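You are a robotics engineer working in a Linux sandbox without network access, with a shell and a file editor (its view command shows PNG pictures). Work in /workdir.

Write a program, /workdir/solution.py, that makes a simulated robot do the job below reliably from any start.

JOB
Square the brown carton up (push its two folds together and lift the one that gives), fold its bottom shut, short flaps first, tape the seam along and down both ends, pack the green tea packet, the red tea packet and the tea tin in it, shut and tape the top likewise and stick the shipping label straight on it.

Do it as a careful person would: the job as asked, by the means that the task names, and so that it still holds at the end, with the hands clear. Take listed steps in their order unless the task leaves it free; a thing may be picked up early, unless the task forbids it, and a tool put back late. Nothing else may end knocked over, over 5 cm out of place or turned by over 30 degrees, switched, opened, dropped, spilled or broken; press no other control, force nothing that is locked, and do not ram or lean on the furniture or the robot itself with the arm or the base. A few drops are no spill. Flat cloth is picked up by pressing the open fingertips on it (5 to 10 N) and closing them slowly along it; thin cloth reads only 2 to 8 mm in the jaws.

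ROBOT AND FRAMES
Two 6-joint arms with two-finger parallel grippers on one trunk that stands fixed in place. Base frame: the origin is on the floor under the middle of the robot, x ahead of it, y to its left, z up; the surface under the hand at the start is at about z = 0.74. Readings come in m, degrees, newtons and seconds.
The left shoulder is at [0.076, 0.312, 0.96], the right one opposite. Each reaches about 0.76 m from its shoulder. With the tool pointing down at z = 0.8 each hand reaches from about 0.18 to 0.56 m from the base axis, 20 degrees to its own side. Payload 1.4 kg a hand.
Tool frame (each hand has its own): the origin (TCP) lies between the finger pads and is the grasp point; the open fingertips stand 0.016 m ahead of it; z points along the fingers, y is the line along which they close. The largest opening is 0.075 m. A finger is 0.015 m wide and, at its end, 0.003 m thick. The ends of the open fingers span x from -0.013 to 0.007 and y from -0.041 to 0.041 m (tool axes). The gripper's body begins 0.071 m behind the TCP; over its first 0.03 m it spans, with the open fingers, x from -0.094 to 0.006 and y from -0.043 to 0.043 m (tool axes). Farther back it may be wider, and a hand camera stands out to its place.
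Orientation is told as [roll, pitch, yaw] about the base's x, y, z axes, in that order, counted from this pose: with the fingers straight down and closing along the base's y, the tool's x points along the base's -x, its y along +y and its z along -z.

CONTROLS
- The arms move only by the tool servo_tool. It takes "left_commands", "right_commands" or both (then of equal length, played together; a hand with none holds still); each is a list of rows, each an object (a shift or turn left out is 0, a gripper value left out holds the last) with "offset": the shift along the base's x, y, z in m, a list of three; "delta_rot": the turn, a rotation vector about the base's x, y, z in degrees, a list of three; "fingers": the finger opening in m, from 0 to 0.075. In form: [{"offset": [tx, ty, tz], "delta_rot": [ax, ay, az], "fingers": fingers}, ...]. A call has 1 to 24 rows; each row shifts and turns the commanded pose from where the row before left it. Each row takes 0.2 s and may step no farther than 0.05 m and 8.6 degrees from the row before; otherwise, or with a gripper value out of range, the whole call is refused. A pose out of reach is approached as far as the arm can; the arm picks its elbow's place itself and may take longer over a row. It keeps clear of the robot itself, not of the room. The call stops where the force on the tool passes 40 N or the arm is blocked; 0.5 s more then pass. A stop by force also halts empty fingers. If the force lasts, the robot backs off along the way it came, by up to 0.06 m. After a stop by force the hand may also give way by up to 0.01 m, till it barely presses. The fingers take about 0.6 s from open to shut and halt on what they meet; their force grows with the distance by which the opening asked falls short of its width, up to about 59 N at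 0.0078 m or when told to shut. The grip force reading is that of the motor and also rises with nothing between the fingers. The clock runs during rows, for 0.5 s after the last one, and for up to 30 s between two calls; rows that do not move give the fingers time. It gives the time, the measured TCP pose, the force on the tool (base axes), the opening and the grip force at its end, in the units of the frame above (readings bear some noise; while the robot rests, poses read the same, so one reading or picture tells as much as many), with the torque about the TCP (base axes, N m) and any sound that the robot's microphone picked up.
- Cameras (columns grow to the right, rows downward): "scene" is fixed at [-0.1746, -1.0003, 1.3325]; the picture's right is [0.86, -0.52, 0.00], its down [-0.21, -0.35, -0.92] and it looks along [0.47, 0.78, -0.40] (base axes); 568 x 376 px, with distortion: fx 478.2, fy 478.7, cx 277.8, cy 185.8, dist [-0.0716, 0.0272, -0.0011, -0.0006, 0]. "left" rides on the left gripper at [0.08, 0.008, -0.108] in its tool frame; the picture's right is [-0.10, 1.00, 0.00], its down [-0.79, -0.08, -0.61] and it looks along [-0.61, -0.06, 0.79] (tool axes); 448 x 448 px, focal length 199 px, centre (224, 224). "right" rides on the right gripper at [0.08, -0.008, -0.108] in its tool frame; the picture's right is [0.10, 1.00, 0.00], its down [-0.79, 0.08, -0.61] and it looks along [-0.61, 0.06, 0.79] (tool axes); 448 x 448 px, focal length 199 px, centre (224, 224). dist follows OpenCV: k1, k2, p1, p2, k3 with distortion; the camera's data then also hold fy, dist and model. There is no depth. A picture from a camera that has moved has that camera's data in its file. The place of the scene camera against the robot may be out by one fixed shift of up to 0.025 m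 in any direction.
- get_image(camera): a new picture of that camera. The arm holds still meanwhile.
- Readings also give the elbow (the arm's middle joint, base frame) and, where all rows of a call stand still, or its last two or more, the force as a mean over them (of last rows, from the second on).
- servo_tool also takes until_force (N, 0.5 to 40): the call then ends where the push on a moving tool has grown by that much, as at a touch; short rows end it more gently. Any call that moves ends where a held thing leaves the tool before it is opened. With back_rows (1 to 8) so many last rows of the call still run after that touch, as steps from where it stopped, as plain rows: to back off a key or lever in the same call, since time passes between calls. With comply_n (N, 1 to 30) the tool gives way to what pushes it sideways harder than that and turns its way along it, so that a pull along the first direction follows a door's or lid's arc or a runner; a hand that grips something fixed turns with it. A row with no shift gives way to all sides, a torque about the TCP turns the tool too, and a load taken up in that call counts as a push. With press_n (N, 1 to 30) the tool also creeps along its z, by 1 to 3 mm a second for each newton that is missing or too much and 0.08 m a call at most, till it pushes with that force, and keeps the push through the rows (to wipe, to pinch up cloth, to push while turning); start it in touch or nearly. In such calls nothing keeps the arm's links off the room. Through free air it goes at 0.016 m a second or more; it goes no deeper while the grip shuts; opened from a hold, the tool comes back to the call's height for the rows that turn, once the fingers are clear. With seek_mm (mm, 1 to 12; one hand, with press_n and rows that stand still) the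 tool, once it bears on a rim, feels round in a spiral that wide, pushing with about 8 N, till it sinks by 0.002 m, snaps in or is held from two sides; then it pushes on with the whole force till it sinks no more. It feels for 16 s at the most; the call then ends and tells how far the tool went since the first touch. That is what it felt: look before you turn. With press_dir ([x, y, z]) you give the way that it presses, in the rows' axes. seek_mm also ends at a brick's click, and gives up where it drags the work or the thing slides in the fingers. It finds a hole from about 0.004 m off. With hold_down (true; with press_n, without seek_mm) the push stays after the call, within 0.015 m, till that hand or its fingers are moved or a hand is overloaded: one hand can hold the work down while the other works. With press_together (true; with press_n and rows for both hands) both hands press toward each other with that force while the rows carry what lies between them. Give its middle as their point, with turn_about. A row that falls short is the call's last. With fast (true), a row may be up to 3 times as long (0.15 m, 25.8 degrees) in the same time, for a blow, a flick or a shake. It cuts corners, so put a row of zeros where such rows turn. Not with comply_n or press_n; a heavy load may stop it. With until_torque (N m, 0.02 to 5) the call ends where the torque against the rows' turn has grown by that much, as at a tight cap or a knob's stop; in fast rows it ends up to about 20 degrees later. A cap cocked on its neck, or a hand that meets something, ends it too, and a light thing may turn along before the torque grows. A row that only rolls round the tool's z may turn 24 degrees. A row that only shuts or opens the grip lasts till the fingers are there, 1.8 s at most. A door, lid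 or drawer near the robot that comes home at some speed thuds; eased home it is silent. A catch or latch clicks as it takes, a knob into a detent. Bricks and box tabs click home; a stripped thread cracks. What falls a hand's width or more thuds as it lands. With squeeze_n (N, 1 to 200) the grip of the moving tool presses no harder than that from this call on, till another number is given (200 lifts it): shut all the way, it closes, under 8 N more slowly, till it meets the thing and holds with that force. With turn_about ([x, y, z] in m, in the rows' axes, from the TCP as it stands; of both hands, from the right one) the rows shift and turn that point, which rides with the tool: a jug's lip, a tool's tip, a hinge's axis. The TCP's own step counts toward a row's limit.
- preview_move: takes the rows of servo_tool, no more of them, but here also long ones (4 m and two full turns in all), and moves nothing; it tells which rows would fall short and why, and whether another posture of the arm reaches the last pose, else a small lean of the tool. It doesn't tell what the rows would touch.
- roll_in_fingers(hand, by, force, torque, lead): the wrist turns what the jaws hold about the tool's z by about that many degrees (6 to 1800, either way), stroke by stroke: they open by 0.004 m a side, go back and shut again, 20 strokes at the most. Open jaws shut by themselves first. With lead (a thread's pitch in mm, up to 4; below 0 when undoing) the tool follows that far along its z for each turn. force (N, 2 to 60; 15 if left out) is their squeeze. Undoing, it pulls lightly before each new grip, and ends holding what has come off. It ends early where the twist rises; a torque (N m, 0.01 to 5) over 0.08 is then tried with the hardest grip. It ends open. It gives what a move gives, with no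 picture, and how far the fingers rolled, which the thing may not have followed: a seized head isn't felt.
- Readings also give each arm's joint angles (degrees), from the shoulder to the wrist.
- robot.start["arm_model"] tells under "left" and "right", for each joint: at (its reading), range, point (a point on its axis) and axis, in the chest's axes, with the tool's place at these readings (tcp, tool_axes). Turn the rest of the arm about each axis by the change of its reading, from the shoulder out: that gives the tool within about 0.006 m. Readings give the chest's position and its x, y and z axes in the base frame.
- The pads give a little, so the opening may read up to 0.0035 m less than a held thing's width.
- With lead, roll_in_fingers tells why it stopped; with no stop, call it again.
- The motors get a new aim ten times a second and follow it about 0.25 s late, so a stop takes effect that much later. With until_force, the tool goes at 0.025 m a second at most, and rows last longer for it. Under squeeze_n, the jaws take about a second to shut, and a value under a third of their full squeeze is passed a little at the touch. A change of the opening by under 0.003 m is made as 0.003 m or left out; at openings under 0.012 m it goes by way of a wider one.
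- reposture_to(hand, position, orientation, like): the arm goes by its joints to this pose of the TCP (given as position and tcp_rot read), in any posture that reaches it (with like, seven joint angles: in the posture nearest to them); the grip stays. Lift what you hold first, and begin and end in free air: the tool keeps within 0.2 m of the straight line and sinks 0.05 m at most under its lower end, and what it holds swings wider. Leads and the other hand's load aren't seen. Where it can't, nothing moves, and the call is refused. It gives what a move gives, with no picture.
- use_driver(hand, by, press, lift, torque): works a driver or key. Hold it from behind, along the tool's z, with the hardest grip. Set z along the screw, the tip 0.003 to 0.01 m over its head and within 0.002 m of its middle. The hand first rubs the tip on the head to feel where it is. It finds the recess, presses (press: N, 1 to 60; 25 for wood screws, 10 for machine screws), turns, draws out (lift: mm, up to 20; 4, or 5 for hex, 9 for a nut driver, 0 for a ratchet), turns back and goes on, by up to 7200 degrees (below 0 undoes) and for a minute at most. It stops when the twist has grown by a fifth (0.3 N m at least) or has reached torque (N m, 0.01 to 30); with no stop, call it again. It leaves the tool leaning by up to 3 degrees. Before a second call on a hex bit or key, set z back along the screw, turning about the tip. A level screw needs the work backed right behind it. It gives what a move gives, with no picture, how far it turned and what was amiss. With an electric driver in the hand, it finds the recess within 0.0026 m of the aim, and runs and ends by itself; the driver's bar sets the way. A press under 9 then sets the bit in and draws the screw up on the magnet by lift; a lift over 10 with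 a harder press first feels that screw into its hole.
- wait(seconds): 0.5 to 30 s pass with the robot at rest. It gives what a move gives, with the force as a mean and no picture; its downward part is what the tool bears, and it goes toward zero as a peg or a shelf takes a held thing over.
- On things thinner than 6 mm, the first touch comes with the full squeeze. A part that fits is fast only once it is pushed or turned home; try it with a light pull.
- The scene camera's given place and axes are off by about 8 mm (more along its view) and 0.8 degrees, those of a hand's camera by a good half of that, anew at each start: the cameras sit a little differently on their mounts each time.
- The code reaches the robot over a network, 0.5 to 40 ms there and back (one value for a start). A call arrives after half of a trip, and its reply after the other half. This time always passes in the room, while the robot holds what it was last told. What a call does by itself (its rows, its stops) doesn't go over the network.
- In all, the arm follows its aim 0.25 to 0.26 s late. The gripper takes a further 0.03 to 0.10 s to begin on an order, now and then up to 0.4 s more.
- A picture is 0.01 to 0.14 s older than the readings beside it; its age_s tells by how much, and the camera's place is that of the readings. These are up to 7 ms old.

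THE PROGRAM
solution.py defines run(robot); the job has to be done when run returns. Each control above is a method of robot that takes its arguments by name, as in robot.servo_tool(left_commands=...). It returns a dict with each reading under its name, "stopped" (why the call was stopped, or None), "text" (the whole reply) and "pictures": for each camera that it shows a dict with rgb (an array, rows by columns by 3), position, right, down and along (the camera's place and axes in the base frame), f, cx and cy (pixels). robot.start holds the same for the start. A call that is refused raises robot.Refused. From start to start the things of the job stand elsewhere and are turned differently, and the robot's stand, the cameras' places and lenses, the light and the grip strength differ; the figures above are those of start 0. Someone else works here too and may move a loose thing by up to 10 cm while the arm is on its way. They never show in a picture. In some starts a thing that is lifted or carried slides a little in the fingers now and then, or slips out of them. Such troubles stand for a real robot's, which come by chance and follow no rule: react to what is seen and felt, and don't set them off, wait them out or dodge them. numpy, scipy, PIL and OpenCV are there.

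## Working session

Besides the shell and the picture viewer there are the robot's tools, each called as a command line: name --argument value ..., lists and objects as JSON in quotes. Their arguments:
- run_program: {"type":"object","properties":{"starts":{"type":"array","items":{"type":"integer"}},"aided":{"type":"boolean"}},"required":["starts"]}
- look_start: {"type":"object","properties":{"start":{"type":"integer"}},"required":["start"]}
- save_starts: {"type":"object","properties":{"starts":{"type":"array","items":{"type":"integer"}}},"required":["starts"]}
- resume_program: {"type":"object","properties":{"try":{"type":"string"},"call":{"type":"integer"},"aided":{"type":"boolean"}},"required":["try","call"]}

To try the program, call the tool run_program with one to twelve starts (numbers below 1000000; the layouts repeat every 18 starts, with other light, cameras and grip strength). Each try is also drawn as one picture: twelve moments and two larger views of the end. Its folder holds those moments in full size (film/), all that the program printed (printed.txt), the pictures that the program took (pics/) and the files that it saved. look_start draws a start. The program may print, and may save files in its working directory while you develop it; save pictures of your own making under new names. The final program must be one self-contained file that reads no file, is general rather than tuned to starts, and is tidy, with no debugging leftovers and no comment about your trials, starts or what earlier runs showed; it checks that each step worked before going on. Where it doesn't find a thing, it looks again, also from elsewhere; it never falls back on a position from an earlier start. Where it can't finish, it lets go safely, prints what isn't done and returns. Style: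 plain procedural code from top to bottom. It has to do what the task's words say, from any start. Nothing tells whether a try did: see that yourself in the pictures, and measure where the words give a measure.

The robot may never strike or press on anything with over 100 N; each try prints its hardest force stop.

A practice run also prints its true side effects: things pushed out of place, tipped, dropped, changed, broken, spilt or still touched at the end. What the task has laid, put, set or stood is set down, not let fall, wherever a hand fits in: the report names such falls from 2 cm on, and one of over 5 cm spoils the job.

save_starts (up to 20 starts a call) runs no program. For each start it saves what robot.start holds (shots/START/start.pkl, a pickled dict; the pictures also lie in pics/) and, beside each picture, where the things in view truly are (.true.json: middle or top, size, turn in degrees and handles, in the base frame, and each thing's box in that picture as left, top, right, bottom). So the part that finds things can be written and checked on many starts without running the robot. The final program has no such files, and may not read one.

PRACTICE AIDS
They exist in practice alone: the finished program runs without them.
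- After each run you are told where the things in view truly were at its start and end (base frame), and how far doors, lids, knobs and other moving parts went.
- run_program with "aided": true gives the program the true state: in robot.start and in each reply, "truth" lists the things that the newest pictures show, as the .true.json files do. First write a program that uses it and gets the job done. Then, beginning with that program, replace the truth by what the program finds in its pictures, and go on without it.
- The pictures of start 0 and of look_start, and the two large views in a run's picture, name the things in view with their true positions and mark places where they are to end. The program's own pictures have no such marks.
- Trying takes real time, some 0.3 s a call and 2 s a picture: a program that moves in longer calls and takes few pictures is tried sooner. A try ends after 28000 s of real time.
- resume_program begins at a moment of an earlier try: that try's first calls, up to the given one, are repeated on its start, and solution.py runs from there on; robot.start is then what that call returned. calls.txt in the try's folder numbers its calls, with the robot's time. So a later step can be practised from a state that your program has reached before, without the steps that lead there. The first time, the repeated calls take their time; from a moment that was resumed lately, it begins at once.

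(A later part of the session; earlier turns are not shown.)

run_program --starts '[54,55,56,57,58,59,60,61,62,63,67,70]' --aided true

```text
start 54: the program ran to its end; ended at 1493 s after 1066 calls; force stops 0; side effects: none; picture: runs/072_start54/film.png
truly, at the start (base frame, m): brown carton middle [0.43, -0.141, 0.742], turned -91.0 degrees; tea packet middle [0.379, 0.246, 0.768], turned -91.0 degrees; brown carton inside top [0.385, -0.141, 0.818], turned -91.0 degrees; tea packet middle [0.376, 0.084, 0.768], turned -91.0 degrees; tea tin middle [0.378, 0.165, 0.768], turned -91.0 degrees; shipping label middle [0.548, 0.162, 0.823], turned -91.0 degrees; brown carton left bottom flap middle [0.345, -0.11, 0.748], turned to 0.0 degrees (shut 90.0, open 0.0); brown carton front bottom flap middle [0.341, -0.14, 0.742], turned to 0.0 degrees (shut 90.0, open 0.0); parts board middle [0.478, 0.163, 0.744], turned -91.0 degrees; brown carton left wall middle [0.43, -0.111, 0.748], turned to 2.0 degrees (shut 90.0, open 0.0); brown carton back bottom flap middle [0.339, -0.29, 0.751], turned to 0.0 degrees (shut 90.0, open 0.0); label feeder middle [0.574, 0.161, 0.785], turned -91.0 degrees; brown carton left top flap middle [0.515, -0.113, 0.748], turned to 0.0 degrees (shut 90.0, open 0.0); brown carton back wall middle [0.427, -0.291, 0.751], turned to 178.0 degrees (shut 90.0, open 0.0); tea towel middle [0.479, 0.396, 0.768], its own corners [[0.487, 0.495, 0.749], [0.587, 0.452, 0.745], [0.543, 0.396, 0.775], [0.363, 0.404, 0.745]], 17% lying open; brown carton front top flap middle [0.519, -0.143, 0.742], turned to 0.0 degrees (shut 90.0, open 0.0)
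truly, at the end (base frame, m): brown carton middle [0.505, -0.198, 0.792], turned -59.0 degrees; shipping label middle [0.548, 0.162, 0.823], turned -91.0 degrees; brown carton right top flap middle [0.475, -0.299, 0.839], turned to 89.9 degrees (shut 90.0, open 0.0); brown carton back top flap middle [0.408, -0.262, 0.843], turned to 90.2 degrees (shut 90.0, open 0.0); brown carton right wall middle [0.496, -0.331, 0.792], turned to 88.3 degrees (shut 90.0, open 0.0); brown carton left top flap middle [0.406, -0.181, 0.839], turned to 89.9 degrees (shut 90.0, open 0.0); brown carton back wall middle [0.376, -0.282, 0.792], turned to 91.7 degrees (shut 90.0, open 0.0); brown carton left wall middle [0.385, -0.149, 0.792], turned to 88.3 degrees (shut 90.0, open 0.0); red tape gun middle [0.5, -0.515, 0.777], turned 19.0 degrees; brown carton front top flap middle [0.472, -0.218, 0.843], turned to 90.1 degrees (shut 90.0, open 0.0); parts board middle [0.5, -0.509, 0.744], turned -81.0 degrees; parts board middle [0.478, 0.163, 0.744], turned -91.0 degrees; label feeder middle [0.574, 0.162, 0.785], turned -91.0 degrees; leaflet middle [0.771, -0.123, 0.873], turned -90.0 degrees
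truly, parts that move: brown carton left bottom flap turns from 90 (shut) to 0 (open) degrees: 0 at the start, 0 to 136.3 on the way, 89.7 at the end; brown carton front bottom flap turns from 90 (shut) to 0 (open) degrees: 0 at the start, -1.6 to 90.4 on the way, 90 at the end; brown carton left wall turns from 90 (shut) to 0 (open) degrees: 2 at the start, 2 to 135.1 on the way, 88.3 at the end; brown carton back bottom flap turns from 90 (shut) to 0 (open) degrees: 0 at the start, -3.7 to 90.3 on the way, 90 at the end; brown carton left top flap turns from 90 (shut) to 0 (open) degrees: 0 at the start, -2.3 to 132.1 on the way, 89.9 at the end; brown carton back wall turns from 90 (shut) to 0 (open) degrees: 178 at the start, 45 to 178 on the way, 91.7 at the end; brown carton front top flap turns from 90 (shut) to 0 (open) degrees: 0 at the start, -4.5 to 90.3 on the way, 90.1 at the end; brown carton back top flap turns from 90 (shut) to 0 (open) degrees: 0 at the start, -4.5 to 90.6 on the way, 90.2 at the end
Could not push the carton's folds together: the carton stays flat.
Could not tape the top: the tape does not hold the flaps.
Could not tape the top: the tape does not hold the flaps.
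Could not tape the top: the tape does not hold the flaps.

start 55: the program ran to its end; ended at 1271 s after 873 calls; force stops 0; side effects: tea tin was let fall 3 cm into its place; picture: runs/072_start55/film.png
truly, at the start (base frame, m): brown carton middle [0.429, -0.195, 0.742], turned -76.0 degrees; tea packet middle [0.346, 0.146, 0.768], turned -90.0 degrees; brown carton inside top [0.386, -0.206, 0.818], turned -76.0 degrees; tea packet middle [0.346, -0.016, 0.768], turned -90.0 degrees; tea tin middle [0.346, 0.065, 0.768], turned -90.0 degrees; shipping label middle [0.516, 0.065, 0.823], turned -90.0 degrees; brown carton left bottom flap middle [0.339, -0.187, 0.748], turned to 0.0 degrees (shut 90.0, open 0.0); parts board middle [0.446, 0.065, 0.744], turned -90.0 degrees; brown carton front bottom flap middle [0.343, -0.217, 0.742], turned to 0.1 degrees (shut 90.0, open 0.0); brown carton left wall middle [0.421, -0.165, 0.748], turned to 2.0 degrees (shut 90.0, open 0.0); tea towel middle [0.429, 0.296, 0.768], its own corners [[0.437, 0.395, 0.749], [0.537, 0.353, 0.745], [0.493, 0.296, 0.775], [0.313, 0.304, 0.745]], 17% lying open; label feeder middle [0.542, 0.065, 0.785], turned -90.0 degrees; brown carton left top flap middle [0.504, -0.144, 0.748], turned to 0.0 degrees (shut 90.0, open 0.0); washing tub middle [0.446, 0.315, 0.77], turned -90.0 degrees; brown carton front top flap middle [0.515, -0.173, 0.742], turned to 0.1 degrees (shut 90.0, open 0.0); brown carton back bottom flap middle [0.38, -0.362, 0.751], turned to 0.0 degrees (shut 90.0, open 0.0)
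truly, at the end (base frame, m): brown carton middle [0.485, -0.185, 0.792], turned -58.0 degrees; tea packet middle [0.437, -0.162, 0.767], turned 31.0 degrees; shipping label middle [0.443, -0.212, 0.845], turned -149.0 degrees; brown carton back top flap middle [0.39, -0.251, 0.843], turned to 90.1 degrees (shut 90.0, open 0.0); brown carton right top flap middle [0.457, -0.287, 0.839], turned to 90.0 degrees (shut 90.0, open 0.0); brown carton back wall middle [0.358, -0.271, 0.792], turned to 92.1 degrees (shut 90.0, open 0.0); brown carton front top flap middle [0.453, -0.206, 0.843], turned to 90.3 degrees (shut 90.0, open 0.0); brown carton left top flap middle [0.386, -0.169, 0.839], turned to 90.0 degrees (shut 90.0, open 0.0); brown carton right wall middle [0.478, -0.319, 0.792], turned to 87.9 degrees (shut 90.0, open 0.0); tea towel middle [0.429, 0.296, 0.768], its own corners [[0.437, 0.395, 0.749], [0.537, 0.353, 0.745], [0.493, 0.296, 0.775], [0.313, 0.304, 0.745]], 17% lying open; brown carton back bottom flap middle [0.39, -0.251, 0.742], turned to 90.0 degrees (shut 90.0, open 0.0); brown carton left wall middle [0.365, -0.138, 0.792], turned to 87.9 degrees (shut 90.0, open 0.0); washing tub middle [0.446, 0.315, 0.77], turned -90.0 degrees; red tape gun middle [0.427, -0.588, 0.777], turned 0.0 degrees; parts board middle [0.438, -0.597, 0.744], turned -91.0 degrees
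truly, parts that move: brown carton left bottom flap turns from 90 (shut) to 0 (open) degrees: 0 at the start, 0 to 133 on the way, 89.7 at the end; brown carton front bottom flap turns from 90 (shut) to 0 (open) degrees: 0.1 at the start, 0.1 to 90.6 on the way, 90 at the end; brown carton left wall turns from 90 (shut) to 0 (open) degrees: 2 at the start, 2 to 135.1 on the way, 87.9 at the end; brown carton left top flap turns from 90 (shut) to 0 (open) degrees: 0 at the start, -2 to 131 on the way, 90 at the end; brown carton front top flap turns from 90 (shut) to 0 (open) degrees: 0.1 at the start, -8.5 to 90.4 on the way, 90.3 at the end; brown carton back bottom flap turns from 90 (shut) to 0 (open) degrees: 0 at the start, -2.6 to 90.3 on the way, 90 at the end; brown carton back wall turns from 90 (shut) to 0 (open) degrees: 178 at the start, 45 to 178 on the way, 92.1 at the end; brown carton right bottom flap turns from 90 (shut) to 0 (open) degrees: -0 at the start, -0 to 131.2 on the way, 89.7 at the end

start 56: the program ran to its end; ended at 1509 s after 1066 calls; force stops 0; side effects: none; picture: runs/072_start56/film.png
truly, at the start (base frame, m): brown carton middle [0.4, -0.09, 0.742], turned -75.0 degrees; tea packet middle [0.346, 0.246, 0.768], turned -90.0 degrees; brown carton inside top [0.357, -0.102, 0.818], turned -75.0 degrees; tea packet middle [0.346, 0.084, 0.768], turned -90.0 degrees; tea tin middle [0.346, 0.165, 0.768], turned -90.0 degrees; shipping label middle [0.516, 0.165, 0.823], turned -90.0 degrees; brown carton left bottom flap middle [0.311, -0.084, 0.748], turned to 0.0 degrees (shut 90.0, open 0.0); brown carton front bottom flap middle [0.315, -0.114, 0.742], turned to 0.0 degrees (shut 90.0,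 open 0.0); brown carton left wall middle [0.392, -0.061, 0.748], turned to 2.0 degrees (shut 90.0, open 0.0); parts board middle [0.446, 0.165, 0.744], turned -90.0 degrees; brown carton back bottom flap middle [0.354, -0.258, 0.751], turned to 0.0 degrees (shut 90.0, open 0.0); brown carton left top flap middle [0.474, -0.039, 0.748], turned to 0.0 degrees (shut 90.0, open 0.0); brown carton front top flap middle [0.486, -0.067, 0.742], turned to 0.0 degrees (shut 90.0, open 0.0); label feeder middle [0.542, 0.165, 0.785], turned -90.0 degrees; brown carton back wall middle [0.44, -0.235, 0.751], turned to 178.0 degrees (shut 90.0, open 0.0); tea towel middle [0.429, 0.396, 0.768], its own corners [[0.437, 0.495, 0.749], [0.537, 0.452, 0.745], [0.493, 0.396, 0.775], [0.313, 0.404, 0.745]], 17% lying open
truly, at the end (base frame, m): brown carton middle [0.484, -0.166, 0.792], turned -58.0 degrees; shipping label middle [0.445, -0.191, 0.845], turned -149.0 degrees; brown carton back top flap middle [0.386, -0.226, 0.843], turned to 90.2 degrees (shut 90.0, open 0.0); brown carton right top flap middle [0.454, -0.264, 0.839], turned to 90.0 degrees (shut 90.0, open 0.0); brown carton back wall middle [0.353, -0.246, 0.792], turned to 90.1 degrees (shut 90.0, open 0.0); brown carton front top flap middle [0.451, -0.186, 0.843], turned to 90.3 degrees (shut 90.0, open 0.0); brown carton left top flap middle [0.383, -0.147, 0.839], turned to 90.0 degrees (shut 90.0, open 0.0); brown carton right wall middle [0.474, -0.297, 0.792], turned to 89.9 degrees (shut 90.0, open 0.0); tea towel middle [0.429, 0.396, 0.768], its own corners [[0.437, 0.495, 0.749], [0.537, 0.452, 0.745], [0.493, 0.396, 0.775], [0.313, 0.404, 0.745]], 17% lying open; red tape gun middle [0.431,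 -0.48, 0.777], turned -4.0 degrees; washing tub middle [0.446, 0.415, 0.77], turned -90.0 degrees; parts board middle [0.445, -0.487, 0.744], turned -92.0 degrees; brown carton left wall middle [0.362, -0.115, 0.792], turned to 89.9 degrees (shut 90.0, open 0.0); parts board middle [0.446, 0.165, 0.744], turned -90.0 degrees; label feeder middle [0.542, 0.165, 0.785], turned -90.0 degrees
truly, parts that move: brown carton left bottom flap turns from 90 (shut) to 0 (open) degrees: 0 at the start, -0.3 to 135.5 on the way, 89.7 at the end; brown carton front bottom flap turns from 90 (shut) to 0 (open) degrees: 0 at the start, 0 to 90.4 on the way, 90 at the end; brown carton left wall turns from 90 (shut) to 0 (open) degrees: 2 at the start, 2 to 135.1 on the way, 89.9 at the end; brown carton back bottom flap turns from 90 (shut) to 0 (open) degrees: 0 at the start, -2.5 to 90.3 on the way, 90 at the end; brown carton left top flap turns from 90 (shut) to 0 (open) degrees: 0 at the start, -2 to 132.2 on the way, 90 at the end; brown carton front top flap turns from 90 (shut) to 0 (open) degrees: 0 at the start, -9.3 to 90.3 on the way, 90.3 at the end; brown carton back wall turns from 90 (shut) to 0 (open) degrees: 178 at the start, 45 to 178 on the way, 90.1 at the end; brown carton back top flap turns from 90 (shut) to 0 (open) degrees: 0 at the start, -4.6 to 90.3 on the way, 90.2 at the end
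Could not tape the bottom: the tape gun slipped out of the fingers.

start 57: the program ran to its end; ended at 1451 s after 997 calls; force stops 0; side effects: none; picture: runs/072_start57/film.png
truly, at the start (base frame, m): brown carton middle [0.398, -0.2, 0.742], turned -82.0 degrees; tea packet middle [0.346, 0.146, 0.768], turned -90.0 degrees; brown carton inside top [0.353, -0.206, 0.818], turned -82.0 degrees; tea packet middle [0.346, -0.016, 0.768], turned -90.0 degrees; tea tin middle [0.346, 0.065, 0.768], turned -90.0 degrees; shipping label middle [0.516, 0.065, 0.823], turned -90.0 degrees; brown carton left bottom flap middle [0.309, -0.182, 0.748], turned to 0.0 degrees (shut 90.0, open 0.0); brown carton front bottom flap middle [0.31, -0.212, 0.742], turned to 0.0 degrees (shut 90.0, open 0.0); brown carton left wall middle [0.393, -0.17, 0.748], turned to 2.0 degrees (shut 90.0, open 0.0); brown carton back bottom flap middle [0.33, -0.361, 0.751], turned to 0.0 degrees (shut 90.0, open 0.0); brown carton back wall middle [0.418, -0.349, 0.751], turned to 178.0 degrees (shut 90.0, open 0.0); parts board middle [0.446, 0.065, 0.744], turned -90.0 degrees; brown carton right bottom flap middle [0.338, -0.39, 0.744], turned to -0.0 degrees (shut 90.0, open 0.0); brown carton left top flap middle [0.478, -0.159, 0.748], turned to 0.0 degrees (shut 90.0, open 0.0); brown carton front top flap middle [0.486, -0.188, 0.742], turned to 0.0 degrees (shut 90.0, open 0.0); brown carton right wall middle [0.422, -0.379, 0.744], turned to 2.0 degrees (shut 90.0, open 0.0)
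truly, at the end (base frame, m): brown carton middle [0.521, -0.249, 0.792], turned -47.0 degrees; shipping label middle [0.49, -0.28, 0.845], turned -140.0 degrees; brown carton back top flap middle [0.439, -0.331, 0.843], turned to 90.3 degrees (shut 90.0, open 0.0); brown carton left top flap middle [0.42, -0.252, 0.839], turned to 90.0 degrees (shut 90.0, open 0.0); brown carton back wall middle [0.411, -0.357, 0.792], turned to 91.6 degrees (shut 90.0, open 0.0); brown carton front top flap middle [0.493, -0.275, 0.843], turned to 90.3 degrees (shut 90.0, open 0.0); brown carton right top flap middle [0.512, -0.354, 0.839], turned to 90.0 degrees (shut 90.0, open 0.0); brown carton left wall middle [0.393, -0.225, 0.792], turned to 88.4 degrees (shut 90.0, open 0.0); tea towel middle [0.429, 0.296, 0.768], its own corners [[0.437, 0.395, 0.749], [0.537, 0.352, 0.745], [0.493, 0.296, 0.775], [0.313, 0.304, 0.745]], 17% lying open; washing tub middle [0.446, 0.315, 0.77], turned -90.0 degrees; brown carton right wall middle [0.539, -0.381, 0.792], turned to 88.4 degrees (shut 90.0, open 0.0); red tape gun middle [0.44, -0.599, 0.777], turned 5.0 degrees; parts board middle [0.443, -0.609, 0.744], turned -86.0 degrees
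truly, parts that move: brown carton left bottom flap turns from 90 (shut) to 0 (open) degrees: 0 at the start, 0 to 134.1 on the way, 89.7 at the end; brown carton front bottom flap turns from 90 (shut) to 0 (open) degrees: 0 at the start, 0 to 90.7 on the way, 90 at the end; brown carton left wall turns from 90 (shut) to 0 (open) degrees: 2 at the start, 2 to 135.1 on the way, 88.4 at the end; brown carton back bottom flap turns from 90 (shut) to 0 (open) degrees: 0 at the start, -2.8 to 90.3 on the way, 90 at the end; brown carton back wall turns from 90 (shut) to 0 (open) degrees: 178 at the start, 45 to 178 on the way, 91.6 at the end; brown carton right bottom flap turns from 90 (shut) to 0 (open) degrees: -0 at the start, -0 to 132.9 on the way, 89.7 at the end; brown carton left top flap turns from 90 (shut) to 0 (open) degrees: 0 at the start, -1 to 132 on the way, 90 at the end; brown carton front top flap turns from 90 (shut) to 0 (open) degrees: 0 at the start, -5 to 90.3 on the way, 90.3 at the end
Could not tape the bottom: a stretch of the seam or an end is bare.
Could not pack the tea tin: the tea tin slipped out of the fingers.

start 58: the program ran to its end; ended at 1552 s after 1060 calls; force stops 0; side effects: none; picture: runs/072_start58/film.png
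truly, at the start (base frame, m): tea packet middle [0.468, 0.041, 0.768], turned -87.0 degrees; brown carton inside top [0.496, -0.276, 0.818], turned -103.0 degrees; tea packet middle [0.476, -0.121, 0.768], turned -87.0 degrees; tea tin middle [0.472, -0.04, 0.768], turned -87.0 degrees; shipping label middle [0.642, -0.032, 0.823], turned -87.0 degrees; brown carton left bottom flap middle [0.463, -0.238, 0.748], turned to 0.0 degrees (shut 90.0, open 0.0); brown carton front bottom flap middle [0.453, -0.266, 0.742], turned to 0.0 degrees (shut 90.0, open 0.0); brown carton back bottom flap middle [0.42, -0.413, 0.751], turned to 0.0 degrees (shut 90.0, open 0.0); brown carton left wall middle [0.546, -0.257, 0.748], turned to 2.0 degrees (shut 90.0, open 0.0); brown carton right bottom flap middle [0.417, -0.443, 0.744], turned to -0.0 degrees (shut 90.0, open 0.0); brown carton back wall middle [0.506, -0.432, 0.751], turned to 178.0 degrees (shut 90.0, open 0.0); brown carton right wall middle [0.5, -0.462, 0.744], turned to 2.0 degrees (shut 90.0, open 0.0); brown carton left top flap middle [0.629, -0.275, 0.748], turned to 0.0 degrees (shut 90.0, open 0.0); parts board middle [0.572, -0.035, 0.744], turned -87.0 degrees; brown carton back top flap middle [0.593, -0.452, 0.751], turned to 0.0 degrees (shut 90.0, open 0.0); tea towel middle [0.579, 0.196, 0.768], its own corners [[0.587, 0.295, 0.749], [0.687, 0.252, 0.745], [0.643, 0.196, 0.775], [0.463, 0.204, 0.745]], 17% lying open
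truly, at the end (base frame, m): brown carton middle [0.537, -0.267, 0.792], turned -63.0 degrees; shipping label middle [0.494, -0.289, 0.845], turned -153.0 degrees; brown carton back top flap middle [0.437, -0.325, 0.843], turned to 90.2 degrees (shut 90.0, open 0.0); brown carton left top flap middle [0.44, -0.243, 0.839], turned to 89.9 degrees (shut 90.0, open 0.0); brown carton back wall middle [0.403, -0.342, 0.792], turned to 92.2 degrees (shut 90.0, open 0.0); brown carton right top flap middle [0.5, -0.366, 0.839], turned to 89.9 degrees (shut 90.0, open 0.0); brown carton front top flap middle [0.503, -0.285, 0.843], turned to 90.2 degrees (shut 90.0, open 0.0); brown carton left wall middle [0.421, -0.21, 0.792], turned to 87.8 degrees (shut 90.0, open 0.0); brown carton right wall middle [0.519, -0.4, 0.792], turned to 87.8 degrees (shut 90.0, open 0.0); brown carton back bottom flap middle [0.437, -0.325, 0.742], turned to 90.0 degrees (shut 90.0, open 0.0); tea towel middle [0.579, 0.196, 0.768], its own corners [[0.587, 0.295, 0.749], [0.687, 0.252, 0.745], [0.643, 0.196, 0.775], [0.463, 0.204, 0.745]], 17% lying open
truly, parts that move: brown carton left bottom flap turns from 90 (shut) to 0 (open) degrees: 0 at the start, -6.1 to 116.7 on the way, 89.7 at the end; brown carton front bottom flap turns from 90 (shut) to 0 (open) degrees: 0 at the start, -0.1 to 90.6 on the way, 90 at the end; brown carton back bottom flap turns from 90 (shut) to 0 (open) degrees: 0 at the start, -1.1 to 90.3 on the way, 90 at the end; brown carton left wall turns from 90 (shut) to 0 (open) degrees: 2 at the start, 2 to 135.1 on the way, 87.8 at the end; brown carton right bottom flap turns from 90 (shut) to 0 (open) degrees: -0 at the start, -0 to 131.4 on the way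, 89.7 at the end; brown carton back wall turns from 90 (shut) to 0 (open) degrees: 178 at the start, 45 to 178 on the way, 92.2 at the end; brown carton right wall turns from 90 (shut) to 0 (open) degrees: 2 at the start, 2 to 135.1 on the way, 87.8 at the end; brown carton left top flap turns from 90 (shut) to 0 (open) degrees: 0 at the start, -0.5 to 122.7 on the way, 89.9 at the end
Could not push the carton's folds together: the left hand cannot reach.
Could not tape the bottom: a stretch of the seam or an end is bare.

start 59: the program ran to its end; ended at 881 s after 579 calls; force stops 0; side effects: none; picture: runs/072_start59/film.png
truly, at the start (base frame, m): brown carton middle [0.495, -0.118, 0.742], turned -83.0 degrees; tea packet middle [0.38, 0.232, 0.768], turned -90.0 degrees; brown carton inside top [0.451, -0.124, 0.818], turned -83.0 degrees; tea packet middle [0.38, 0.07, 0.768], turned -90.0 degrees; tea tin middle [0.38, 0.151, 0.768], turned -90.0 degrees; shipping label middle [0.55, 0.151, 0.823], turned -90.0 degrees; brown carton left bottom flap middle [0.407, -0.098, 0.748], turned to 0.0 degrees (shut 90.0, open 0.0); brown carton front bottom flap middle [0.407, -0.129, 0.742], turned to 0.0 degrees (shut 90.0, open 0.0); parts board middle [0.48, 0.151, 0.744], turned -90.0 degrees; brown carton left wall middle [0.491, -0.088, 0.748], turned to 2.0 degrees (shut 90.0, open 0.0); label feeder middle [0.576, 0.151, 0.785], turned -90.0 degrees; brown carton back bottom flap middle [0.424, -0.278, 0.751], turned to 0.0 degrees (shut 90.0, open 0.0); tea towel middle [0.479, 0.396, 0.768], its own corners [[0.487, 0.495, 0.749], [0.587, 0.453, 0.745], [0.543, 0.396, 0.775], [0.363, 0.404, 0.745]], 17% lying open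; brown carton right bottom flap middle [0.432, -0.307, 0.744], turned to -0.0 degrees (shut 90.0, open 0.0); brown carton left top flap middle [0.576, -0.079, 0.748], turned to 0.0 degrees (shut 90.0, open 0.0); washing tub middle [0.496, 0.415, 0.77], turned -90.0 degrees
truly, at the end (base frame, m): brown carton middle [0.371, -0.283, 0.866], turned -54.0 degrees; tea packet middle [0.38, 0.232, 0.768], turned -90.0 degrees; brown carton inside top [0.433, -0.238, 0.911], turned -54.0 degrees; tea packet middle [0.379, 0.076, 0.768], turned -85.0 degrees; tea tin middle [0.38, 0.151, 0.768], turned -90.0 degrees; shipping label middle [0.55, 0.152, 0.823], turned -90.0 degrees; brown carton right bottom flap middle [0.474, -0.294, 0.913], turned to 90.0 degrees (shut 90.0, open 0.0); brown carton front bottom flap middle [0.402, -0.26, 0.917], turned to 90.3 degrees (shut 90.0, open 0.0); brown carton right wall middle [0.496, -0.324, 0.866], turned to 90.0 degrees (shut 90.0, open 0.0); brown carton left bottom flap middle [0.393, -0.182, 0.913], turned to 90.0 degrees (shut 90.0, open 0.0); brown carton back bottom flap middle [0.465, -0.215, 0.917], turned to 90.3 degrees (shut 90.0, open 0.0); brown carton left wall middle [0.371, -0.151, 0.866], turned to 90.0 degrees (shut 90.0, open 0.0); brown carton front top flap middle [0.372, -0.282, 0.778], turned to 0.7 degrees (shut 90.0, open 0.0); brown carton right top flap middle [0.496, -0.325, 0.782], turned to 0.0 degrees (shut 90.0, open 0.0); brown carton back wall middle [0.496, -0.193, 0.866], turned to 90.0 degrees (shut 90.0, open 0.0); red tape gun middle [0.496, -0.507, 0.777], turned 28.0 degrees
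truly, parts that move: brown carton left bottom flap turns from 90 (shut) to 0 (open) degrees: 0 at the start, 0 to 135.2 on the way, 90 at the end; brown carton front bottom flap turns from 90 (shut) to 0 (open) degrees: 0 at the start, -0.1 to 90.5 on the way, 90.3 at the end; brown carton left wall turns from 90 (shut) to 0 (open) degrees: 2 at the start, 2 to 135.1 on the way, 90 at the end; brown carton back bottom flap turns from 90 (shut) to 0 (open) degrees: 0 at the start, -3.3 to 90.3 on the way, 90.3 at the end; brown carton right bottom flap turns from 90 (shut) to 0 (open) degrees: -0 at the start, -0 to 133.9 on the way, 90 at the end; brown carton left top flap turns from 90 (shut) to 0 (open) degrees: 0 at the start, 0 to 0 on the way, -0 at the end; brown carton back wall turns from 90 (shut) to 0 (open) degrees: 178 at the start, 44.9 to 178 on the way, 90 at the end; brown carton front top flap turns from 90 (shut) to 0 (open) degrees: 0 at the start, -6.6 to 6.5 on the way, 0.7 at the end
Could not tape the bottom: a stretch of the seam or an end is bare.
Could not tape the bottom: a stretch of the seam or an end is bare.
Could not tape the bottom: a stretch of the seam or an end is bare.

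start 60: the program ran to its end; ended at 1325 s after 885 calls; force stops 0; side effects: none; picture: runs/072_start60/film.png
truly, at the start (base frame, m): brown carton middle [0.396, -0.252, 0.742], turned -99.0 degrees; tea packet middle [0.332, 0.091, 0.768], turned -89.0 degrees; brown carton inside top [0.352, -0.246, 0.818], turned -99.0 degrees; tea packet middle [0.336, -0.07, 0.768], turned -89.0 degrees; tea tin middle [0.334, 0.01, 0.768], turned -89.0 degrees; shipping label middle [0.504, 0.015, 0.823], turned -89.0 degrees; parts board middle [0.434, 0.013, 0.744], turned -89.0 degrees; brown carton left bottom flap middle [0.316, -0.21, 0.748], turned to 0.0 degrees (shut 90.0, open 0.0); brown carton front bottom flap middle [0.308, -0.239, 0.742], turned to 0.0 degrees (shut 90.0, open 0.0); brown carton left wall middle [0.4, -0.223, 0.748], turned to 2.0 degrees (shut 90.0, open 0.0); tea towel middle [0.429, 0.246, 0.768], its own corners [[0.437, 0.345, 0.749], [0.537, 0.302, 0.745], [0.493, 0.246, 0.775], [0.313, 0.254, 0.745]], 17% lying open; brown carton back bottom flap middle [0.285, -0.387, 0.751], turned to 0.0 degrees (shut 90.0, open 0.0); label feeder middle [0.53, 0.015, 0.785], turned -89.0 degrees; brown carton left top flap middle [0.484, -0.236, 0.748], turned to 0.0 degrees (shut 90.0, open 0.0); brown carton back wall middle [0.373, -0.401, 0.751], turned to 178.0 degrees (shut 90.0, open 0.0); brown carton front top flap middle [0.484, -0.266, 0.742], turned to 0.0 degrees (shut 90.0, open 0.0)
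truly, at the end (base frame, m): brown carton middle [0.497, -0.206, 0.792], turned -58.0 degrees; tea packet middle [0.436, -0.187, 0.767], turned 34.0 degrees; shipping label middle [0.457, -0.234, 0.845], turned -149.0 degrees; brown carton back top flap middle [0.401, -0.27, 0.843], turned to 90.3 degrees (shut 90.0, open 0.0); brown carton right top flap middle [0.468, -0.307, 0.839], turned to 90.0 degrees (shut 90.0, open 0.0); brown carton back wall middle [0.369, -0.29, 0.792], turned to 91.7 degrees (shut 90.0, open 0.0); brown carton left top flap middle [0.398, -0.189, 0.839], turned to 90.0 degrees (shut 90.0, open 0.0); brown carton front top flap middle [0.465, -0.226, 0.843], turned to 90.3 degrees (shut 90.0, open 0.0); brown carton right wall middle [0.489, -0.339, 0.792], turned to 88.3 degrees (shut 90.0, open 0.0); tea towel middle [0.429, 0.246, 0.768], its own corners [[0.437, 0.345, 0.749], [0.537, 0.302, 0.745], [0.493, 0.246, 0.775], [0.313, 0.254, 0.745]], 17% lying open; brown carton left wall middle [0.376, -0.157, 0.792], turned to 88.3 degrees (shut 90.0, open 0.0); washing tub middle [0.446, 0.265, 0.77], turned -90.0 degrees; red tape gun middle [0.448, -0.634, 0.777], turned -4.0 degrees
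truly, parts that move: brown carton left bottom flap turns from 90 (shut) to 0 (open) degrees: 0 at the start, 0 to 135.8 on the way, 89.7 at the end; brown carton front bottom flap turns from 90 (shut) to 0 (open) degrees: 0 at the start, 0 to 90.6 on the way, 90 at the end; brown carton left wall turns from 90 (shut) to 0 (open) degrees: 2 at the start, 2 to 135.1 on the way, 88.3 at the end; brown carton back bottom flap turns from 90 (shut) to 0 (open) degrees: 0 at the start, -1.9 to 90.3 on the way, 90 at the end; brown carton left top flap turns from 90 (shut) to 0 (open) degrees: 0 at the start, -2.5 to 132.1 on the way, 90 at the end; brown carton back wall turns from 90 (shut) to 0 (open) degrees: 178 at the start, 45 to 178 on the way, 91.7 at the end; brown carton front top flap turns from 90 (shut) to 0 (open) degrees: 0 at the start, -4 to 90.4 on the way, 90.3 at the end; brown carton back top flap turns from 90 (shut) to 0 (open) degrees: 0 at the start, -2.9 to 90.7 on the way, 90.3 at the end
Could not square the carton up: the carton is not square.

start 61: the program ran to its end; ended at 1468 s after 1024 calls; force stops 0; side effects: none; picture: runs/072_start61/film.png
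truly, at the start (base frame, m): brown carton middle [0.418, -0.145, 0.742], turned -108.0 degrees; tea packet middle [0.29, 0.197, 0.768], turned -90.0 degrees; brown carton inside top [0.376, -0.132, 0.818], turned -108.0 degrees; tea packet middle [0.29, 0.035, 0.768], turned -90.0 degrees; tea tin middle [0.29, 0.116, 0.768], turned -90.0 degrees; shipping label middle [0.46, 0.116, 0.823], turned -90.0 degrees; parts board middle [0.39, 0.116, 0.744], turned -90.0 degrees; label feeder middle [0.486, 0.116, 0.785], turned -90.0 degrees; brown carton left bottom flap middle [0.347, -0.091, 0.748], turned to 0.0 degrees (shut 90.0, open 0.0); brown carton front bottom flap middle [0.334, -0.118, 0.742], turned to 0.0 degrees (shut 90.0, open 0.0); tea towel middle [0.379, 0.346, 0.768], its own corners [[0.387, 0.445, 0.749], [0.487, 0.402, 0.745], [0.443, 0.346, 0.775], [0.263, 0.354, 0.745]], 17% lying open; brown carton left wall middle [0.428, -0.117, 0.748], turned to 2.0 degrees (shut 90.0, open 0.0); brown carton back bottom flap middle [0.288, -0.261, 0.751], turned to 0.0 degrees (shut 90.0, open 0.0); washing tub middle [0.396, 0.365, 0.77], turned -90.0 degrees; brown carton right bottom flap middle [0.283, -0.291, 0.744], turned to -0.0 degrees (shut 90.0, open 0.0); brown carton back wall middle [0.373, -0.288, 0.751], turned to 178.0 degrees (shut 90.0, open 0.0)
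truly, at the end (base frame, m): brown carton middle [0.439, -0.189, 0.792], turned -59.0 degrees; shipping label middle [0.4, -0.212, 0.845], turned -147.0 degrees; brown carton back top flap middle [0.343, -0.254, 0.843], turned to 90.3 degrees (shut 90.0, open 0.0); brown carton right top flap middle [0.409, -0.29, 0.839], turned to 90.0 degrees (shut 90.0, open 0.0); brown carton front top flap middle [0.406, -0.208, 0.843], turned to 90.3 degrees (shut 90.0, open 0.0); brown carton back wall middle [0.311, -0.273, 0.792], turned to 92.3 degrees (shut 90.0, open 0.0); brown carton left top flap middle [0.34, -0.172, 0.839], turned to 90.0 degrees (shut 90.0, open 0.0); brown carton right wall middle [0.43, -0.322, 0.792], turned to 87.7 degrees (shut 90.0, open 0.0); tea towel middle [0.379, 0.346, 0.768], its own corners [[0.387, 0.445, 0.749], [0.487, 0.402, 0.745], [0.443, 0.346, 0.775], [0.263, 0.354, 0.745]], 17% lying open; washing tub middle [0.396, 0.365, 0.77], turned -90.0 degrees; red tape gun middle [0.38, -0.544, 0.777], turned -2.0 degrees; brown carton left wall middle [0.319, -0.14, 0.792], turned to 87.7 degrees (shut 90.0, open 0.0); parts board middle [0.386, -0.55, 0.744], turned -90.0 degrees; label feeder middle [0.486, 0.116, 0.785], turned -90.0 degrees; parts board middle [0.39, 0.116, 0.744], turned -90.0 degrees
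truly, parts that move: brown carton left bottom flap turns from 90 (shut) to 0 (open) degrees: 0 at the start, 0 to 136.8 on the way, 89.7 at the end; brown carton front bottom flap turns from 90 (shut) to 0 (open) degrees: 0 at the start, -1.3 to 90.5 on the way, 90 at the end; brown carton left wall turns from 90 (shut) to 0 (open) degrees: 2 at the start, 2 to 135.1 on the way, 87.7 at the end; brown carton back bottom flap turns from 90 (shut) to 0 (open) degrees: 0 at the start, -4.1 to 90.3 on the way, 90 at the end; brown carton right bottom flap turns from 90 (shut) to 0 (open) degrees: -0 at the start, -0 to 133.7 on the way, 89.7 at the end; brown carton back wall turns from 90 (shut) to 0 (open) degrees: 178 at the start, 45 to 178 on the way, 92.3 at the end; brown carton left top flap turns from 90 (shut) to 0 (open) degrees: 0 at the start, -2.5 to 132.1 on the way, 90 at the end; brown carton right wall turns from 90 (shut) to 0 (open) degrees: 2 at the start, 2 to 135.1 on the way, 87.7 at the end
Could not pack the green tea packet: the left hand cannot reach.
Could not pack the green tea packet: the fingers missed the green tea packet.
Could not fold the long top flaps: a flap stands up again.

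start 62: the program ran to its end; ended at 870 s after 584 calls; force stops 0; side effects: none; picture: runs/072_start62/film.png
truly, at the start (base frame, m): brown carton middle [0.443, -0.127, 0.742], turned -95.0 degrees; tea packet middle [0.396, 0.246, 0.768], turned -90.0 degrees; brown carton inside top [0.398, -0.123, 0.818], turned -95.0 degrees; tea packet middle [0.396, 0.084, 0.768], turned -90.0 degrees; tea tin middle [0.396, 0.165, 0.768], turned -90.0 degrees; shipping label middle [0.566, 0.165, 0.823], turned -90.0 degrees; brown carton left bottom flap middle [0.361, -0.089, 0.748], turned to 0.0 degrees (shut 90.0, open 0.0); brown carton front bottom flap middle [0.354, -0.119, 0.742], turned to 0.0 degrees (shut 90.0, open 0.0); parts board middle [0.496, 0.165, 0.744], turned -90.0 degrees; brown carton left wall middle [0.445, -0.097, 0.748], turned to 2.0 degrees (shut 90.0, open 0.0); tea towel middle [0.479, 0.396, 0.768], its own corners [[0.487, 0.495, 0.749], [0.587, 0.452, 0.745], [0.543, 0.396, 0.775], [0.363, 0.404, 0.745]], 17% lying open; label feeder middle [0.592, 0.165, 0.785], turned -90.0 degrees; brown carton back bottom flap middle [0.34, -0.268, 0.751], turned to 0.0 degrees (shut 90.0, open 0.0); washing tub middle [0.496, 0.415, 0.77], turned -90.0 degrees; brown carton right bottom flap middle [0.341, -0.299, 0.744], turned to -0.0 degrees (shut 90.0, open 0.0); brown carton back wall middle [0.429, -0.276, 0.751], turned to 178.0 degrees (shut 90.0, open 0.0)
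truly, at the end (base frame, m): brown carton middle [0.373, -0.285, 0.866], turned -55.0 degrees; tea packet middle [0.396, 0.246, 0.768], turned -90.0 degrees; brown carton inside top [0.435, -0.24, 0.911], turned -55.0 degrees; tea packet middle [0.396, 0.086, 0.768], turned -88.0 degrees; tea tin middle [0.396, 0.165, 0.768], turned -90.0 degrees; shipping label middle [0.566, 0.165, 0.823], turned -90.0 degrees; brown carton right bottom flap middle [0.477, -0.297, 0.913], turned to 90.0 degrees (shut 90.0, open 0.0); brown carton front bottom flap middle [0.404, -0.262, 0.917], turned to 90.3 degrees (shut 90.0, open 0.0); brown carton right wall middle [0.498, -0.328, 0.866], turned to 88.8 degrees (shut 90.0, open 0.0); brown carton left bottom flap middle [0.396, -0.186, 0.913], turned to 90.0 degrees (shut 90.0, open 0.0); brown carton back bottom flap middle [0.469, -0.22, 0.917], turned to 90.3 degrees (shut 90.0, open 0.0); brown carton left wall middle [0.375, -0.154, 0.866], turned to 88.8 degrees (shut 90.0, open 0.0); brown carton right top flap middle [0.498, -0.329, 0.782], turned to 0.0 degrees (shut 90.0, open 0.0); brown carton front top flap middle [0.373, -0.284, 0.778], turned to 1.1 degrees (shut 90.0, open 0.0); red tape gun middle [0.484, -0.508, 0.777], turned 25.0 degrees; brown carton back wall middle [0.5, -0.198, 0.866], turned to 91.2 degrees (shut 90.0, open 0.0)
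truly, parts that move: brown carton left bottom flap turns from 90 (shut) to 0 (open) degrees: 0 at the start, 0 to 133.9 on the way, 90 at the end; brown carton front bottom flap turns from 90 (shut) to 0 (open) degrees: 0 at the start, 0 to 90.5 on the way, 90.3 at the end; brown carton left wall turns from 90 (shut) to 0 (open) degrees: 2 at the start, 2 to 135.1 on the way, 88.8 at the end; brown carton back bottom flap turns from 90 (shut) to 0 (open) degrees: 0 at the start, -2.8 to 90.3 on the way, 90.3 at the end; brown carton right bottom flap turns from 90 (shut) to 0 (open) degrees: -0 at the start, -0 to 133.1 on the way, 90 at the end; brown carton back wall turns from 90 (shut) to 0 (open) degrees: 178 at the start, 45 to 178 on the way, 91.2 at the end; brown carton left top flap turns from 90 (shut) to 0 (open) degrees: 0 at the start, 0 to 0 on the way, -0 at the end; brown carton front top flap turns from 90 (shut) to 0 (open) degrees: 0 at the start, -4.1 to 6.1 on the way, 1.1 at the end
Could not tape the bottom: a stretch of the seam or an end is bare.
Could not tape the bottom: a stretch of the seam or an end is bare.
Could not tape the bottom: a stretch of the seam or an end is bare.

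start 63: the program ran to its end; ended at 1482 s after 1055 calls; force stops 0; side effects: none; picture: runs/072_start63/film.png
truly, at the start (base frame, m): tea packet middle [0.606, -0.044, 0.768], turned 82.0 degrees; brown carton inside top [0.449, -0.223, 0.818], turned -85.0 degrees; tea packet middle [0.628, 0.116, 0.768], turned 82.0 degrees; tea tin middle [0.617, 0.036, 0.768], turned 82.0 degrees; shipping label middle [0.449, 0.06, 0.823], turned 82.0 degrees; brown carton left bottom flap middle [0.406, -0.197, 0.748], turned to 0.0 degrees (shut 90.0, open 0.0); brown carton front bottom flap middle [0.405, -0.227, 0.742], turned to 0.0 degrees (shut 90.0, open 0.0); brown carton left wall middle [0.491, -0.19, 0.748], turned to 2.0 degrees (shut 90.0, open 0.0); brown carton back bottom flap middle [0.418, -0.377, 0.751], turned to 0.0 degrees (shut 90.0, open 0.0); label feeder middle [0.423, 0.063, 0.785], turned 82.0 degrees; brown carton left top flap middle [0.576, -0.182, 0.748], turned to 0.0 degrees (shut 90.0, open 0.0); brown carton front top flap middle [0.582, -0.212, 0.742], turned to 0.0 degrees (shut 90.0, open 0.0); brown carton right bottom flap middle [0.425, -0.406, 0.744], turned to -0.0 degrees (shut 90.0, open 0.0); brown carton back wall middle [0.507, -0.369, 0.751], turned to 178.0 degrees (shut 90.0, open 0.0); tea towel middle [0.529, 0.296, 0.768], its own corners [[0.537, 0.395, 0.749], [0.637, 0.352, 0.745], [0.593, 0.296, 0.775], [0.413, 0.304, 0.745]], 17% lying open; brown carton right wall middle [0.509, -0.399, 0.744], turned to 2.0 degrees (shut 90.0, open 0.0)
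truly, at the end (base frame, m): brown carton middle [0.483, -0.194, 0.792], turned -58.0 degrees; shipping label middle [0.456, 0.072, 0.823], turned 91.0 degrees; label feeder middle [0.43, 0.071, 0.785], turned 91.0 degrees; parts board middle [0.518, 0.05, 0.744], turned 82.0 degrees; brown carton left top flap middle [0.382, -0.176, 0.839], turned to 90.0 degrees (shut 90.0, open 0.0); brown carton left wall middle [0.362, -0.143, 0.792], turned to 89.8 degrees (shut 90.0, open 0.0); brown carton front top flap middle [0.451, -0.214, 0.843], turned to 90.3 degrees (shut 90.0, open 0.0); tea towel middle [0.529, 0.296, 0.768], its own corners [[0.537, 0.395, 0.749], [0.637, 0.352, 0.745], [0.593, 0.296, 0.775], [0.413, 0.304, 0.745]], 17% lying open; brown carton back top flap middle [0.385, -0.255, 0.843], turned to 90.2 degrees (shut 90.0, open 0.0); washing tub middle [0.546, 0.315, 0.77], turned -90.0 degrees; brown carton right top flap middle [0.454, -0.292, 0.839], turned to 90.0 degrees (shut 90.0, open 0.0); brown carton back bottom flap middle [0.385, -0.255, 0.742], turned to 90.0 degrees (shut 90.0, open 0.0); brown carton back wall middle [0.353, -0.275, 0.792], turned to 90.2 degrees (shut 90.0, open 0.0); brown carton right wall middle [0.474, -0.325, 0.792], turned to 89.8 degrees (shut 90.0, open 0.0); leaflet middle [0.813, -0.231, 0.873], turned -92.0 degrees
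truly, parts that move: brown carton left bottom flap turns from 90 (shut) to 0 (open) degrees: 0 at the start, 0 to 133.8 on the way, 89.7 at the end; brown carton front bottom flap turns from 90 (shut) to 0 (open) degrees: 0 at the start, 0 to 91 on the way, 90 at the end; brown carton left wall turns from 90 (shut) to 0 (open) degrees: 2 at the start, 2 to 135.1 on the way, 89.8 at the end; brown carton back bottom flap turns from 90 (shut) to 0 (open) degrees: 0 at the start, -2.8 to 90.3 on the way, 90 at the end; brown carton left top flap turns from 90 (shut) to 0 (open) degrees: 0 at the start, 0 to 132 on the way, 90 at the end; brown carton front top flap turns from 90 (shut) to 0 (open) degrees: 0 at the start, -4.8 to 90.3 on the way, 90.3 at the end; brown carton right bottom flap turns from 90 (shut) to 0 (open) degrees: -0 at the start, -0.1 to 133.9 on the way, 89.7 at the end; brown carton back wall turns from 90 (shut) to 0 (open) degrees: 178 at the start, 45 to 178 on the way, 90.2 at the end
Could not push the carton's folds together: the carton stays flat.
Could not fold the long bottom flaps: a flap stands up again.
Could not stick the label on: the fingers missed the label.
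Could not stick the label on: something is in the right hand's way.
Could not stick the label on: something is in the right hand's way.

start 67: the program ran to its end; ended at 1366 s after 936 calls; force stops 1, the hardest at 49 N; side effects: none; picture: runs/072_start67/film.png
truly, at the start (base frame, m): brown carton middle [0.376, -0.195, 0.742], turned -90.0 degrees; tea packet middle [0.296, 0.146, 0.768], turned -90.0 degrees; brown carton inside top [0.331, -0.195, 0.818], turned -90.0 degrees; tea packet middle [0.296, -0.016, 0.768], turned -90.0 degrees; tea tin middle [0.296, 0.065, 0.768], turned -90.0 degrees; shipping label middle [0.466, 0.065, 0.823], turned -90.0 degrees; parts board middle [0.396, 0.065, 0.744], turned -90.0 degrees; brown carton left bottom flap middle [0.291, -0.165, 0.748], turned to 0.0 degrees (shut 90.0, open 0.0); label feeder middle [0.492, 0.065, 0.785], turned -90.0 degrees; brown carton front bottom flap middle [0.287, -0.195, 0.742], turned to 0.0 degrees (shut 90.0, open 0.0); brown carton left wall middle [0.376, -0.165, 0.748], turned to 2.0 degrees (shut 90.0, open 0.0); tea towel middle [0.379, 0.296, 0.768], its own corners [[0.387, 0.395, 0.749], [0.487, 0.352, 0.745], [0.443, 0.296, 0.775], [0.263, 0.304, 0.745]], 17% lying open; brown carton left top flap middle [0.461, -0.165, 0.748], turned to 0.0 degrees (shut 90.0, open 0.0); brown carton back bottom flap middle [0.287, -0.345, 0.751], turned to 0.0 degrees (shut 90.0, open 0.0); brown carton front top flap middle [0.465, -0.195, 0.742], turned to 0.0 degrees (shut 90.0, open 0.0); washing tub middle [0.396, 0.315, 0.77], turned -90.0 degrees
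truly, at the end (base frame, m): brown carton middle [0.443, -0.193, 0.792], turned -59.0 degrees; shipping label middle [0.403, -0.218, 0.845], turned -150.0 degrees; brown carton back top flap middle [0.346, -0.256, 0.843], turned to 90.3 degrees (shut 90.0, open 0.0); brown carton right top flap middle [0.412, -0.294, 0.839], turned to 90.0 degrees (shut 90.0, open 0.0); brown carton back wall middle [0.313, -0.275, 0.792], turned to 91.9 degrees (shut 90.0, open 0.0); brown carton front top flap middle [0.41, -0.212, 0.843], turned to 90.3 degrees (shut 90.0, open 0.0); brown carton left top flap middle [0.344, -0.175, 0.839], turned to 90.0 degrees (shut 90.0, open 0.0); brown carton right wall middle [0.432, -0.326, 0.792], turned to 88.1 degrees (shut 90.0, open 0.0); tea towel middle [0.379, 0.296, 0.768], its own corners [[0.387, 0.395, 0.749], [0.487, 0.352, 0.745], [0.443, 0.296, 0.775], [0.263, 0.304, 0.745]], 17% lying open; washing tub middle [0.396, 0.315, 0.77], turned -90.0 degrees; brown carton left wall middle [0.323, -0.142, 0.792], turned to 88.1 degrees (shut 90.0, open 0.0); red tape gun middle [0.38, -0.602, 0.777], turned -1.0 degrees; parts board middle [0.396, -0.605, 0.744], turned -90.0 degrees
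truly, parts that move: brown carton left bottom flap turns from 90 (shut) to 0 (open) degrees: 0 at the start, -0.7 to 136.2 on the way, 89.7 at the end; brown carton front bottom flap turns from 90 (shut) to 0 (open) degrees: 0 at the start, 0 to 90.6 on the way, 90 at the end; brown carton left wall turns from 90 (shut) to 0 (open) degrees: 2 at the start, 2 to 135.1 on the way, 88.1 at the end; brown carton left top flap turns from 90 (shut) to 0 (open) degrees: 0 at the start, -2.4 to 131 on the way, 90 at the end; brown carton back bottom flap turns from 90 (shut) to 0 (open) degrees: 0 at the start, -1.2 to 90.3 on the way, 90 at the end; brown carton front top flap turns from 90 (shut) to 0 (open) degrees: 0 at the start, -8.2 to 90.4 on the way, 90.3 at the end; brown carton back wall turns from 90 (shut) to 0 (open) degrees: 178 at the start, 45 to 178 on the way, 91.9 at the end; brown carton right bottom flap turns from 90 (shut) to 0 (open) degrees: -0 at the start, -0.5 to 132.1 on the way, 89.7 at the end
Could not pack the green tea packet: the arm was stopped: stopped in row 2 (left hand): the force on the tool passed its limit at 49 N (the readings are from after the stop); the commanded pose is now the measured one.

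start 70: the program crashed; ended at 77 s after 43 calls; force stops 0; side effects: none; picture: runs/072_start70/film.png
truly, at the start (base frame, m): brown carton middle [0.395, -0.126, 0.742], turned -86.0 degrees; tea packet middle [0.328, 0.244, 0.768], turned -87.0 degrees; brown carton inside top [0.35, -0.129, 0.818], turned -86.0 degrees; tea packet middle [0.337, 0.083, 0.768], turned -87.0 degrees; tea tin middle [0.332, 0.164, 0.768], turned -87.0 degrees; shipping label middle [0.502, 0.174, 0.823], turned -87.0 degrees; brown carton left bottom flap middle [0.308, -0.101, 0.748], turned to 0.0 degrees (shut 90.0, open 0.0); brown carton front bottom flap middle [0.306, -0.132, 0.742], turned to 0.0 degrees (shut 90.0, open 0.0); brown carton left wall middle [0.393, -0.096, 0.748], turned to 2.0 degrees (shut 90.0, open 0.0); brown carton left top flap middle [0.478, -0.091, 0.748], turned to 0.0 degrees (shut 90.0, open 0.0); brown carton back bottom flap middle [0.315, -0.281, 0.751], turned to 0.0 degrees (shut 90.0, open 0.0); brown carton front top flap middle [0.484, -0.121, 0.742], turned to 0.0 degrees (shut 90.0, open 0.0); brown carton back wall middle [0.404, -0.276, 0.751], turned to 178.0 degrees (shut 90.0, open 0.0); brown carton right bottom flap middle [0.321, -0.311, 0.744], turned to -0.0 degrees (shut 90.0, open 0.0); parts board middle [0.432, 0.169, 0.744], turned -87.0 degrees; brown carton right wall middle [0.406, -0.306, 0.744], turned to 2.0 degrees (shut 90.0, open 0.0)
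truly, at the end (base frame, m): brown carton middle [0.395, -0.126, 0.742], turned -86.0 degrees; tea packet middle [0.328, 0.244, 0.768], turned -87.0 degrees; brown carton inside top [0.35, -0.129, 0.818], turned -86.0 degrees; tea packet middle [0.337, 0.083, 0.768], turned -87.0 degrees; tea tin middle [0.332, 0.164, 0.768], turned -87.0 degrees; shipping label middle [0.502, 0.174, 0.823], turned -87.0 degrees; tea towel middle [0.429, 0.396, 0.768], its own corners [[0.437, 0.495, 0.749], [0.537, 0.453, 0.745], [0.493, 0.396, 0.775], [0.313, 0.404, 0.745]], 17% lying open; brown carton back bottom flap middle [0.315, -0.281, 0.751], turned to 0.0 degrees (shut 90.0, open 0.0); brown carton right bottom flap middle [0.321, -0.311, 0.744], turned to -0.0 degrees (shut 90.0, open 0.0); brown carton back wall middle [0.404, -0.276, 0.751], turned to 178.0 degrees (shut 90.0, open 0.0); brown carton right wall middle [0.406, -0.306, 0.744], turned to 2.0 degrees (shut 90.0, open 0.0); washing tub middle [0.446, 0.415, 0.77], turned -90.0 degrees; red tape gun middle [0.433, -0.504, 0.777], turned 5.0 degrees; parts board middle [0.435, -0.507, 0.744], turned -85.0 degrees; brown carton right top flap middle [0.491, -0.301, 0.744], turned to -0.0 degrees (shut 90.0, open 0.0); brown carton back top flap middle [0.493, -0.27, 0.751], turned to 0.0 degrees (shut 90.0, open 0.0)
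truly, parts that move: brown carton left bottom flap turns from 90 (shut) to 0 (open) degrees: 0 at the start, 0 to 0 on the way, 0 at the end; brown carton front bottom flap turns from 90 (shut) to 0 (open) degrees: 0 at the start, 0 to 0 on the way, 0 at the end; brown carton left wall turns from 90 (shut) to 0 (open) degrees: 2 at the start, 2 to 2 on the way, 2 at the end; brown carton left top flap turns from 90 (shut) to 0 (open) degrees: 0 at the start, 0 to 0 on the way, 0 at the end; brown carton back bottom flap turns from 90 (shut) to 0 (open) degrees: 0 at the start, 0 to 0 on the way, 0 at the end; brown carton front top flap turns from 90 (shut) to 0 (open) degrees: 0 at the start, 0 to 0 on the way, 0 at the end; brown carton back wall turns from 90 (shut) to 0 (open) degrees: 178 at the start, 178 to 178 on the way, 178 at the end; brown carton right bottom flap turns from 90 (shut) to 0 (open) degrees: -0 at the start, -0 to -0 on the way, -0 at the end
Traceback (most recent call last):
  File "solution.py", line 3, in run
    def run(robot): spy.go(robot)
                    ~~~~~~^^^^^^^
  File "/workdir/dev/spy.py", line 114, in go
    try: ok=do(name,step)
            ~~^^^^^^^^^^^
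  File "/workdir/dev/main.py", line 2082, in do
    step()
    ~~~~^^
  File "/workdir/dev/main.py", line 1093, in survey
    found = recognise(tour())
  File "/workdir/dev/main.py", line 1065, in recognise
    align(view, slack)
    ~~~~~^^^^^^^^^^^^^
  File "/workdir/dev/main.py", line 551, in align
    view.error = -anneal(lambda moves, blur: sum(evidence(view, feature, view.eye, moves, blur) for feature in shown),
                  ~~~~~~^^^^^^^^^^^^^^^^^^^^^^^^^^^^^^^^^^^^^^^^^^^^^^^^^^^^^^^^^^^^^^^^^^^^^^^^^^^^^^^^^^^^^^^^^^^^^^
  File "/workdir/dev/main.py", line 524, in anneal
    scores = np.concatenate([score(part, blur) for part in np.array_split(moves, len(moves) // 500 + 1)])
ValueError: zero-dimensional arrays cannot be concatenated
```

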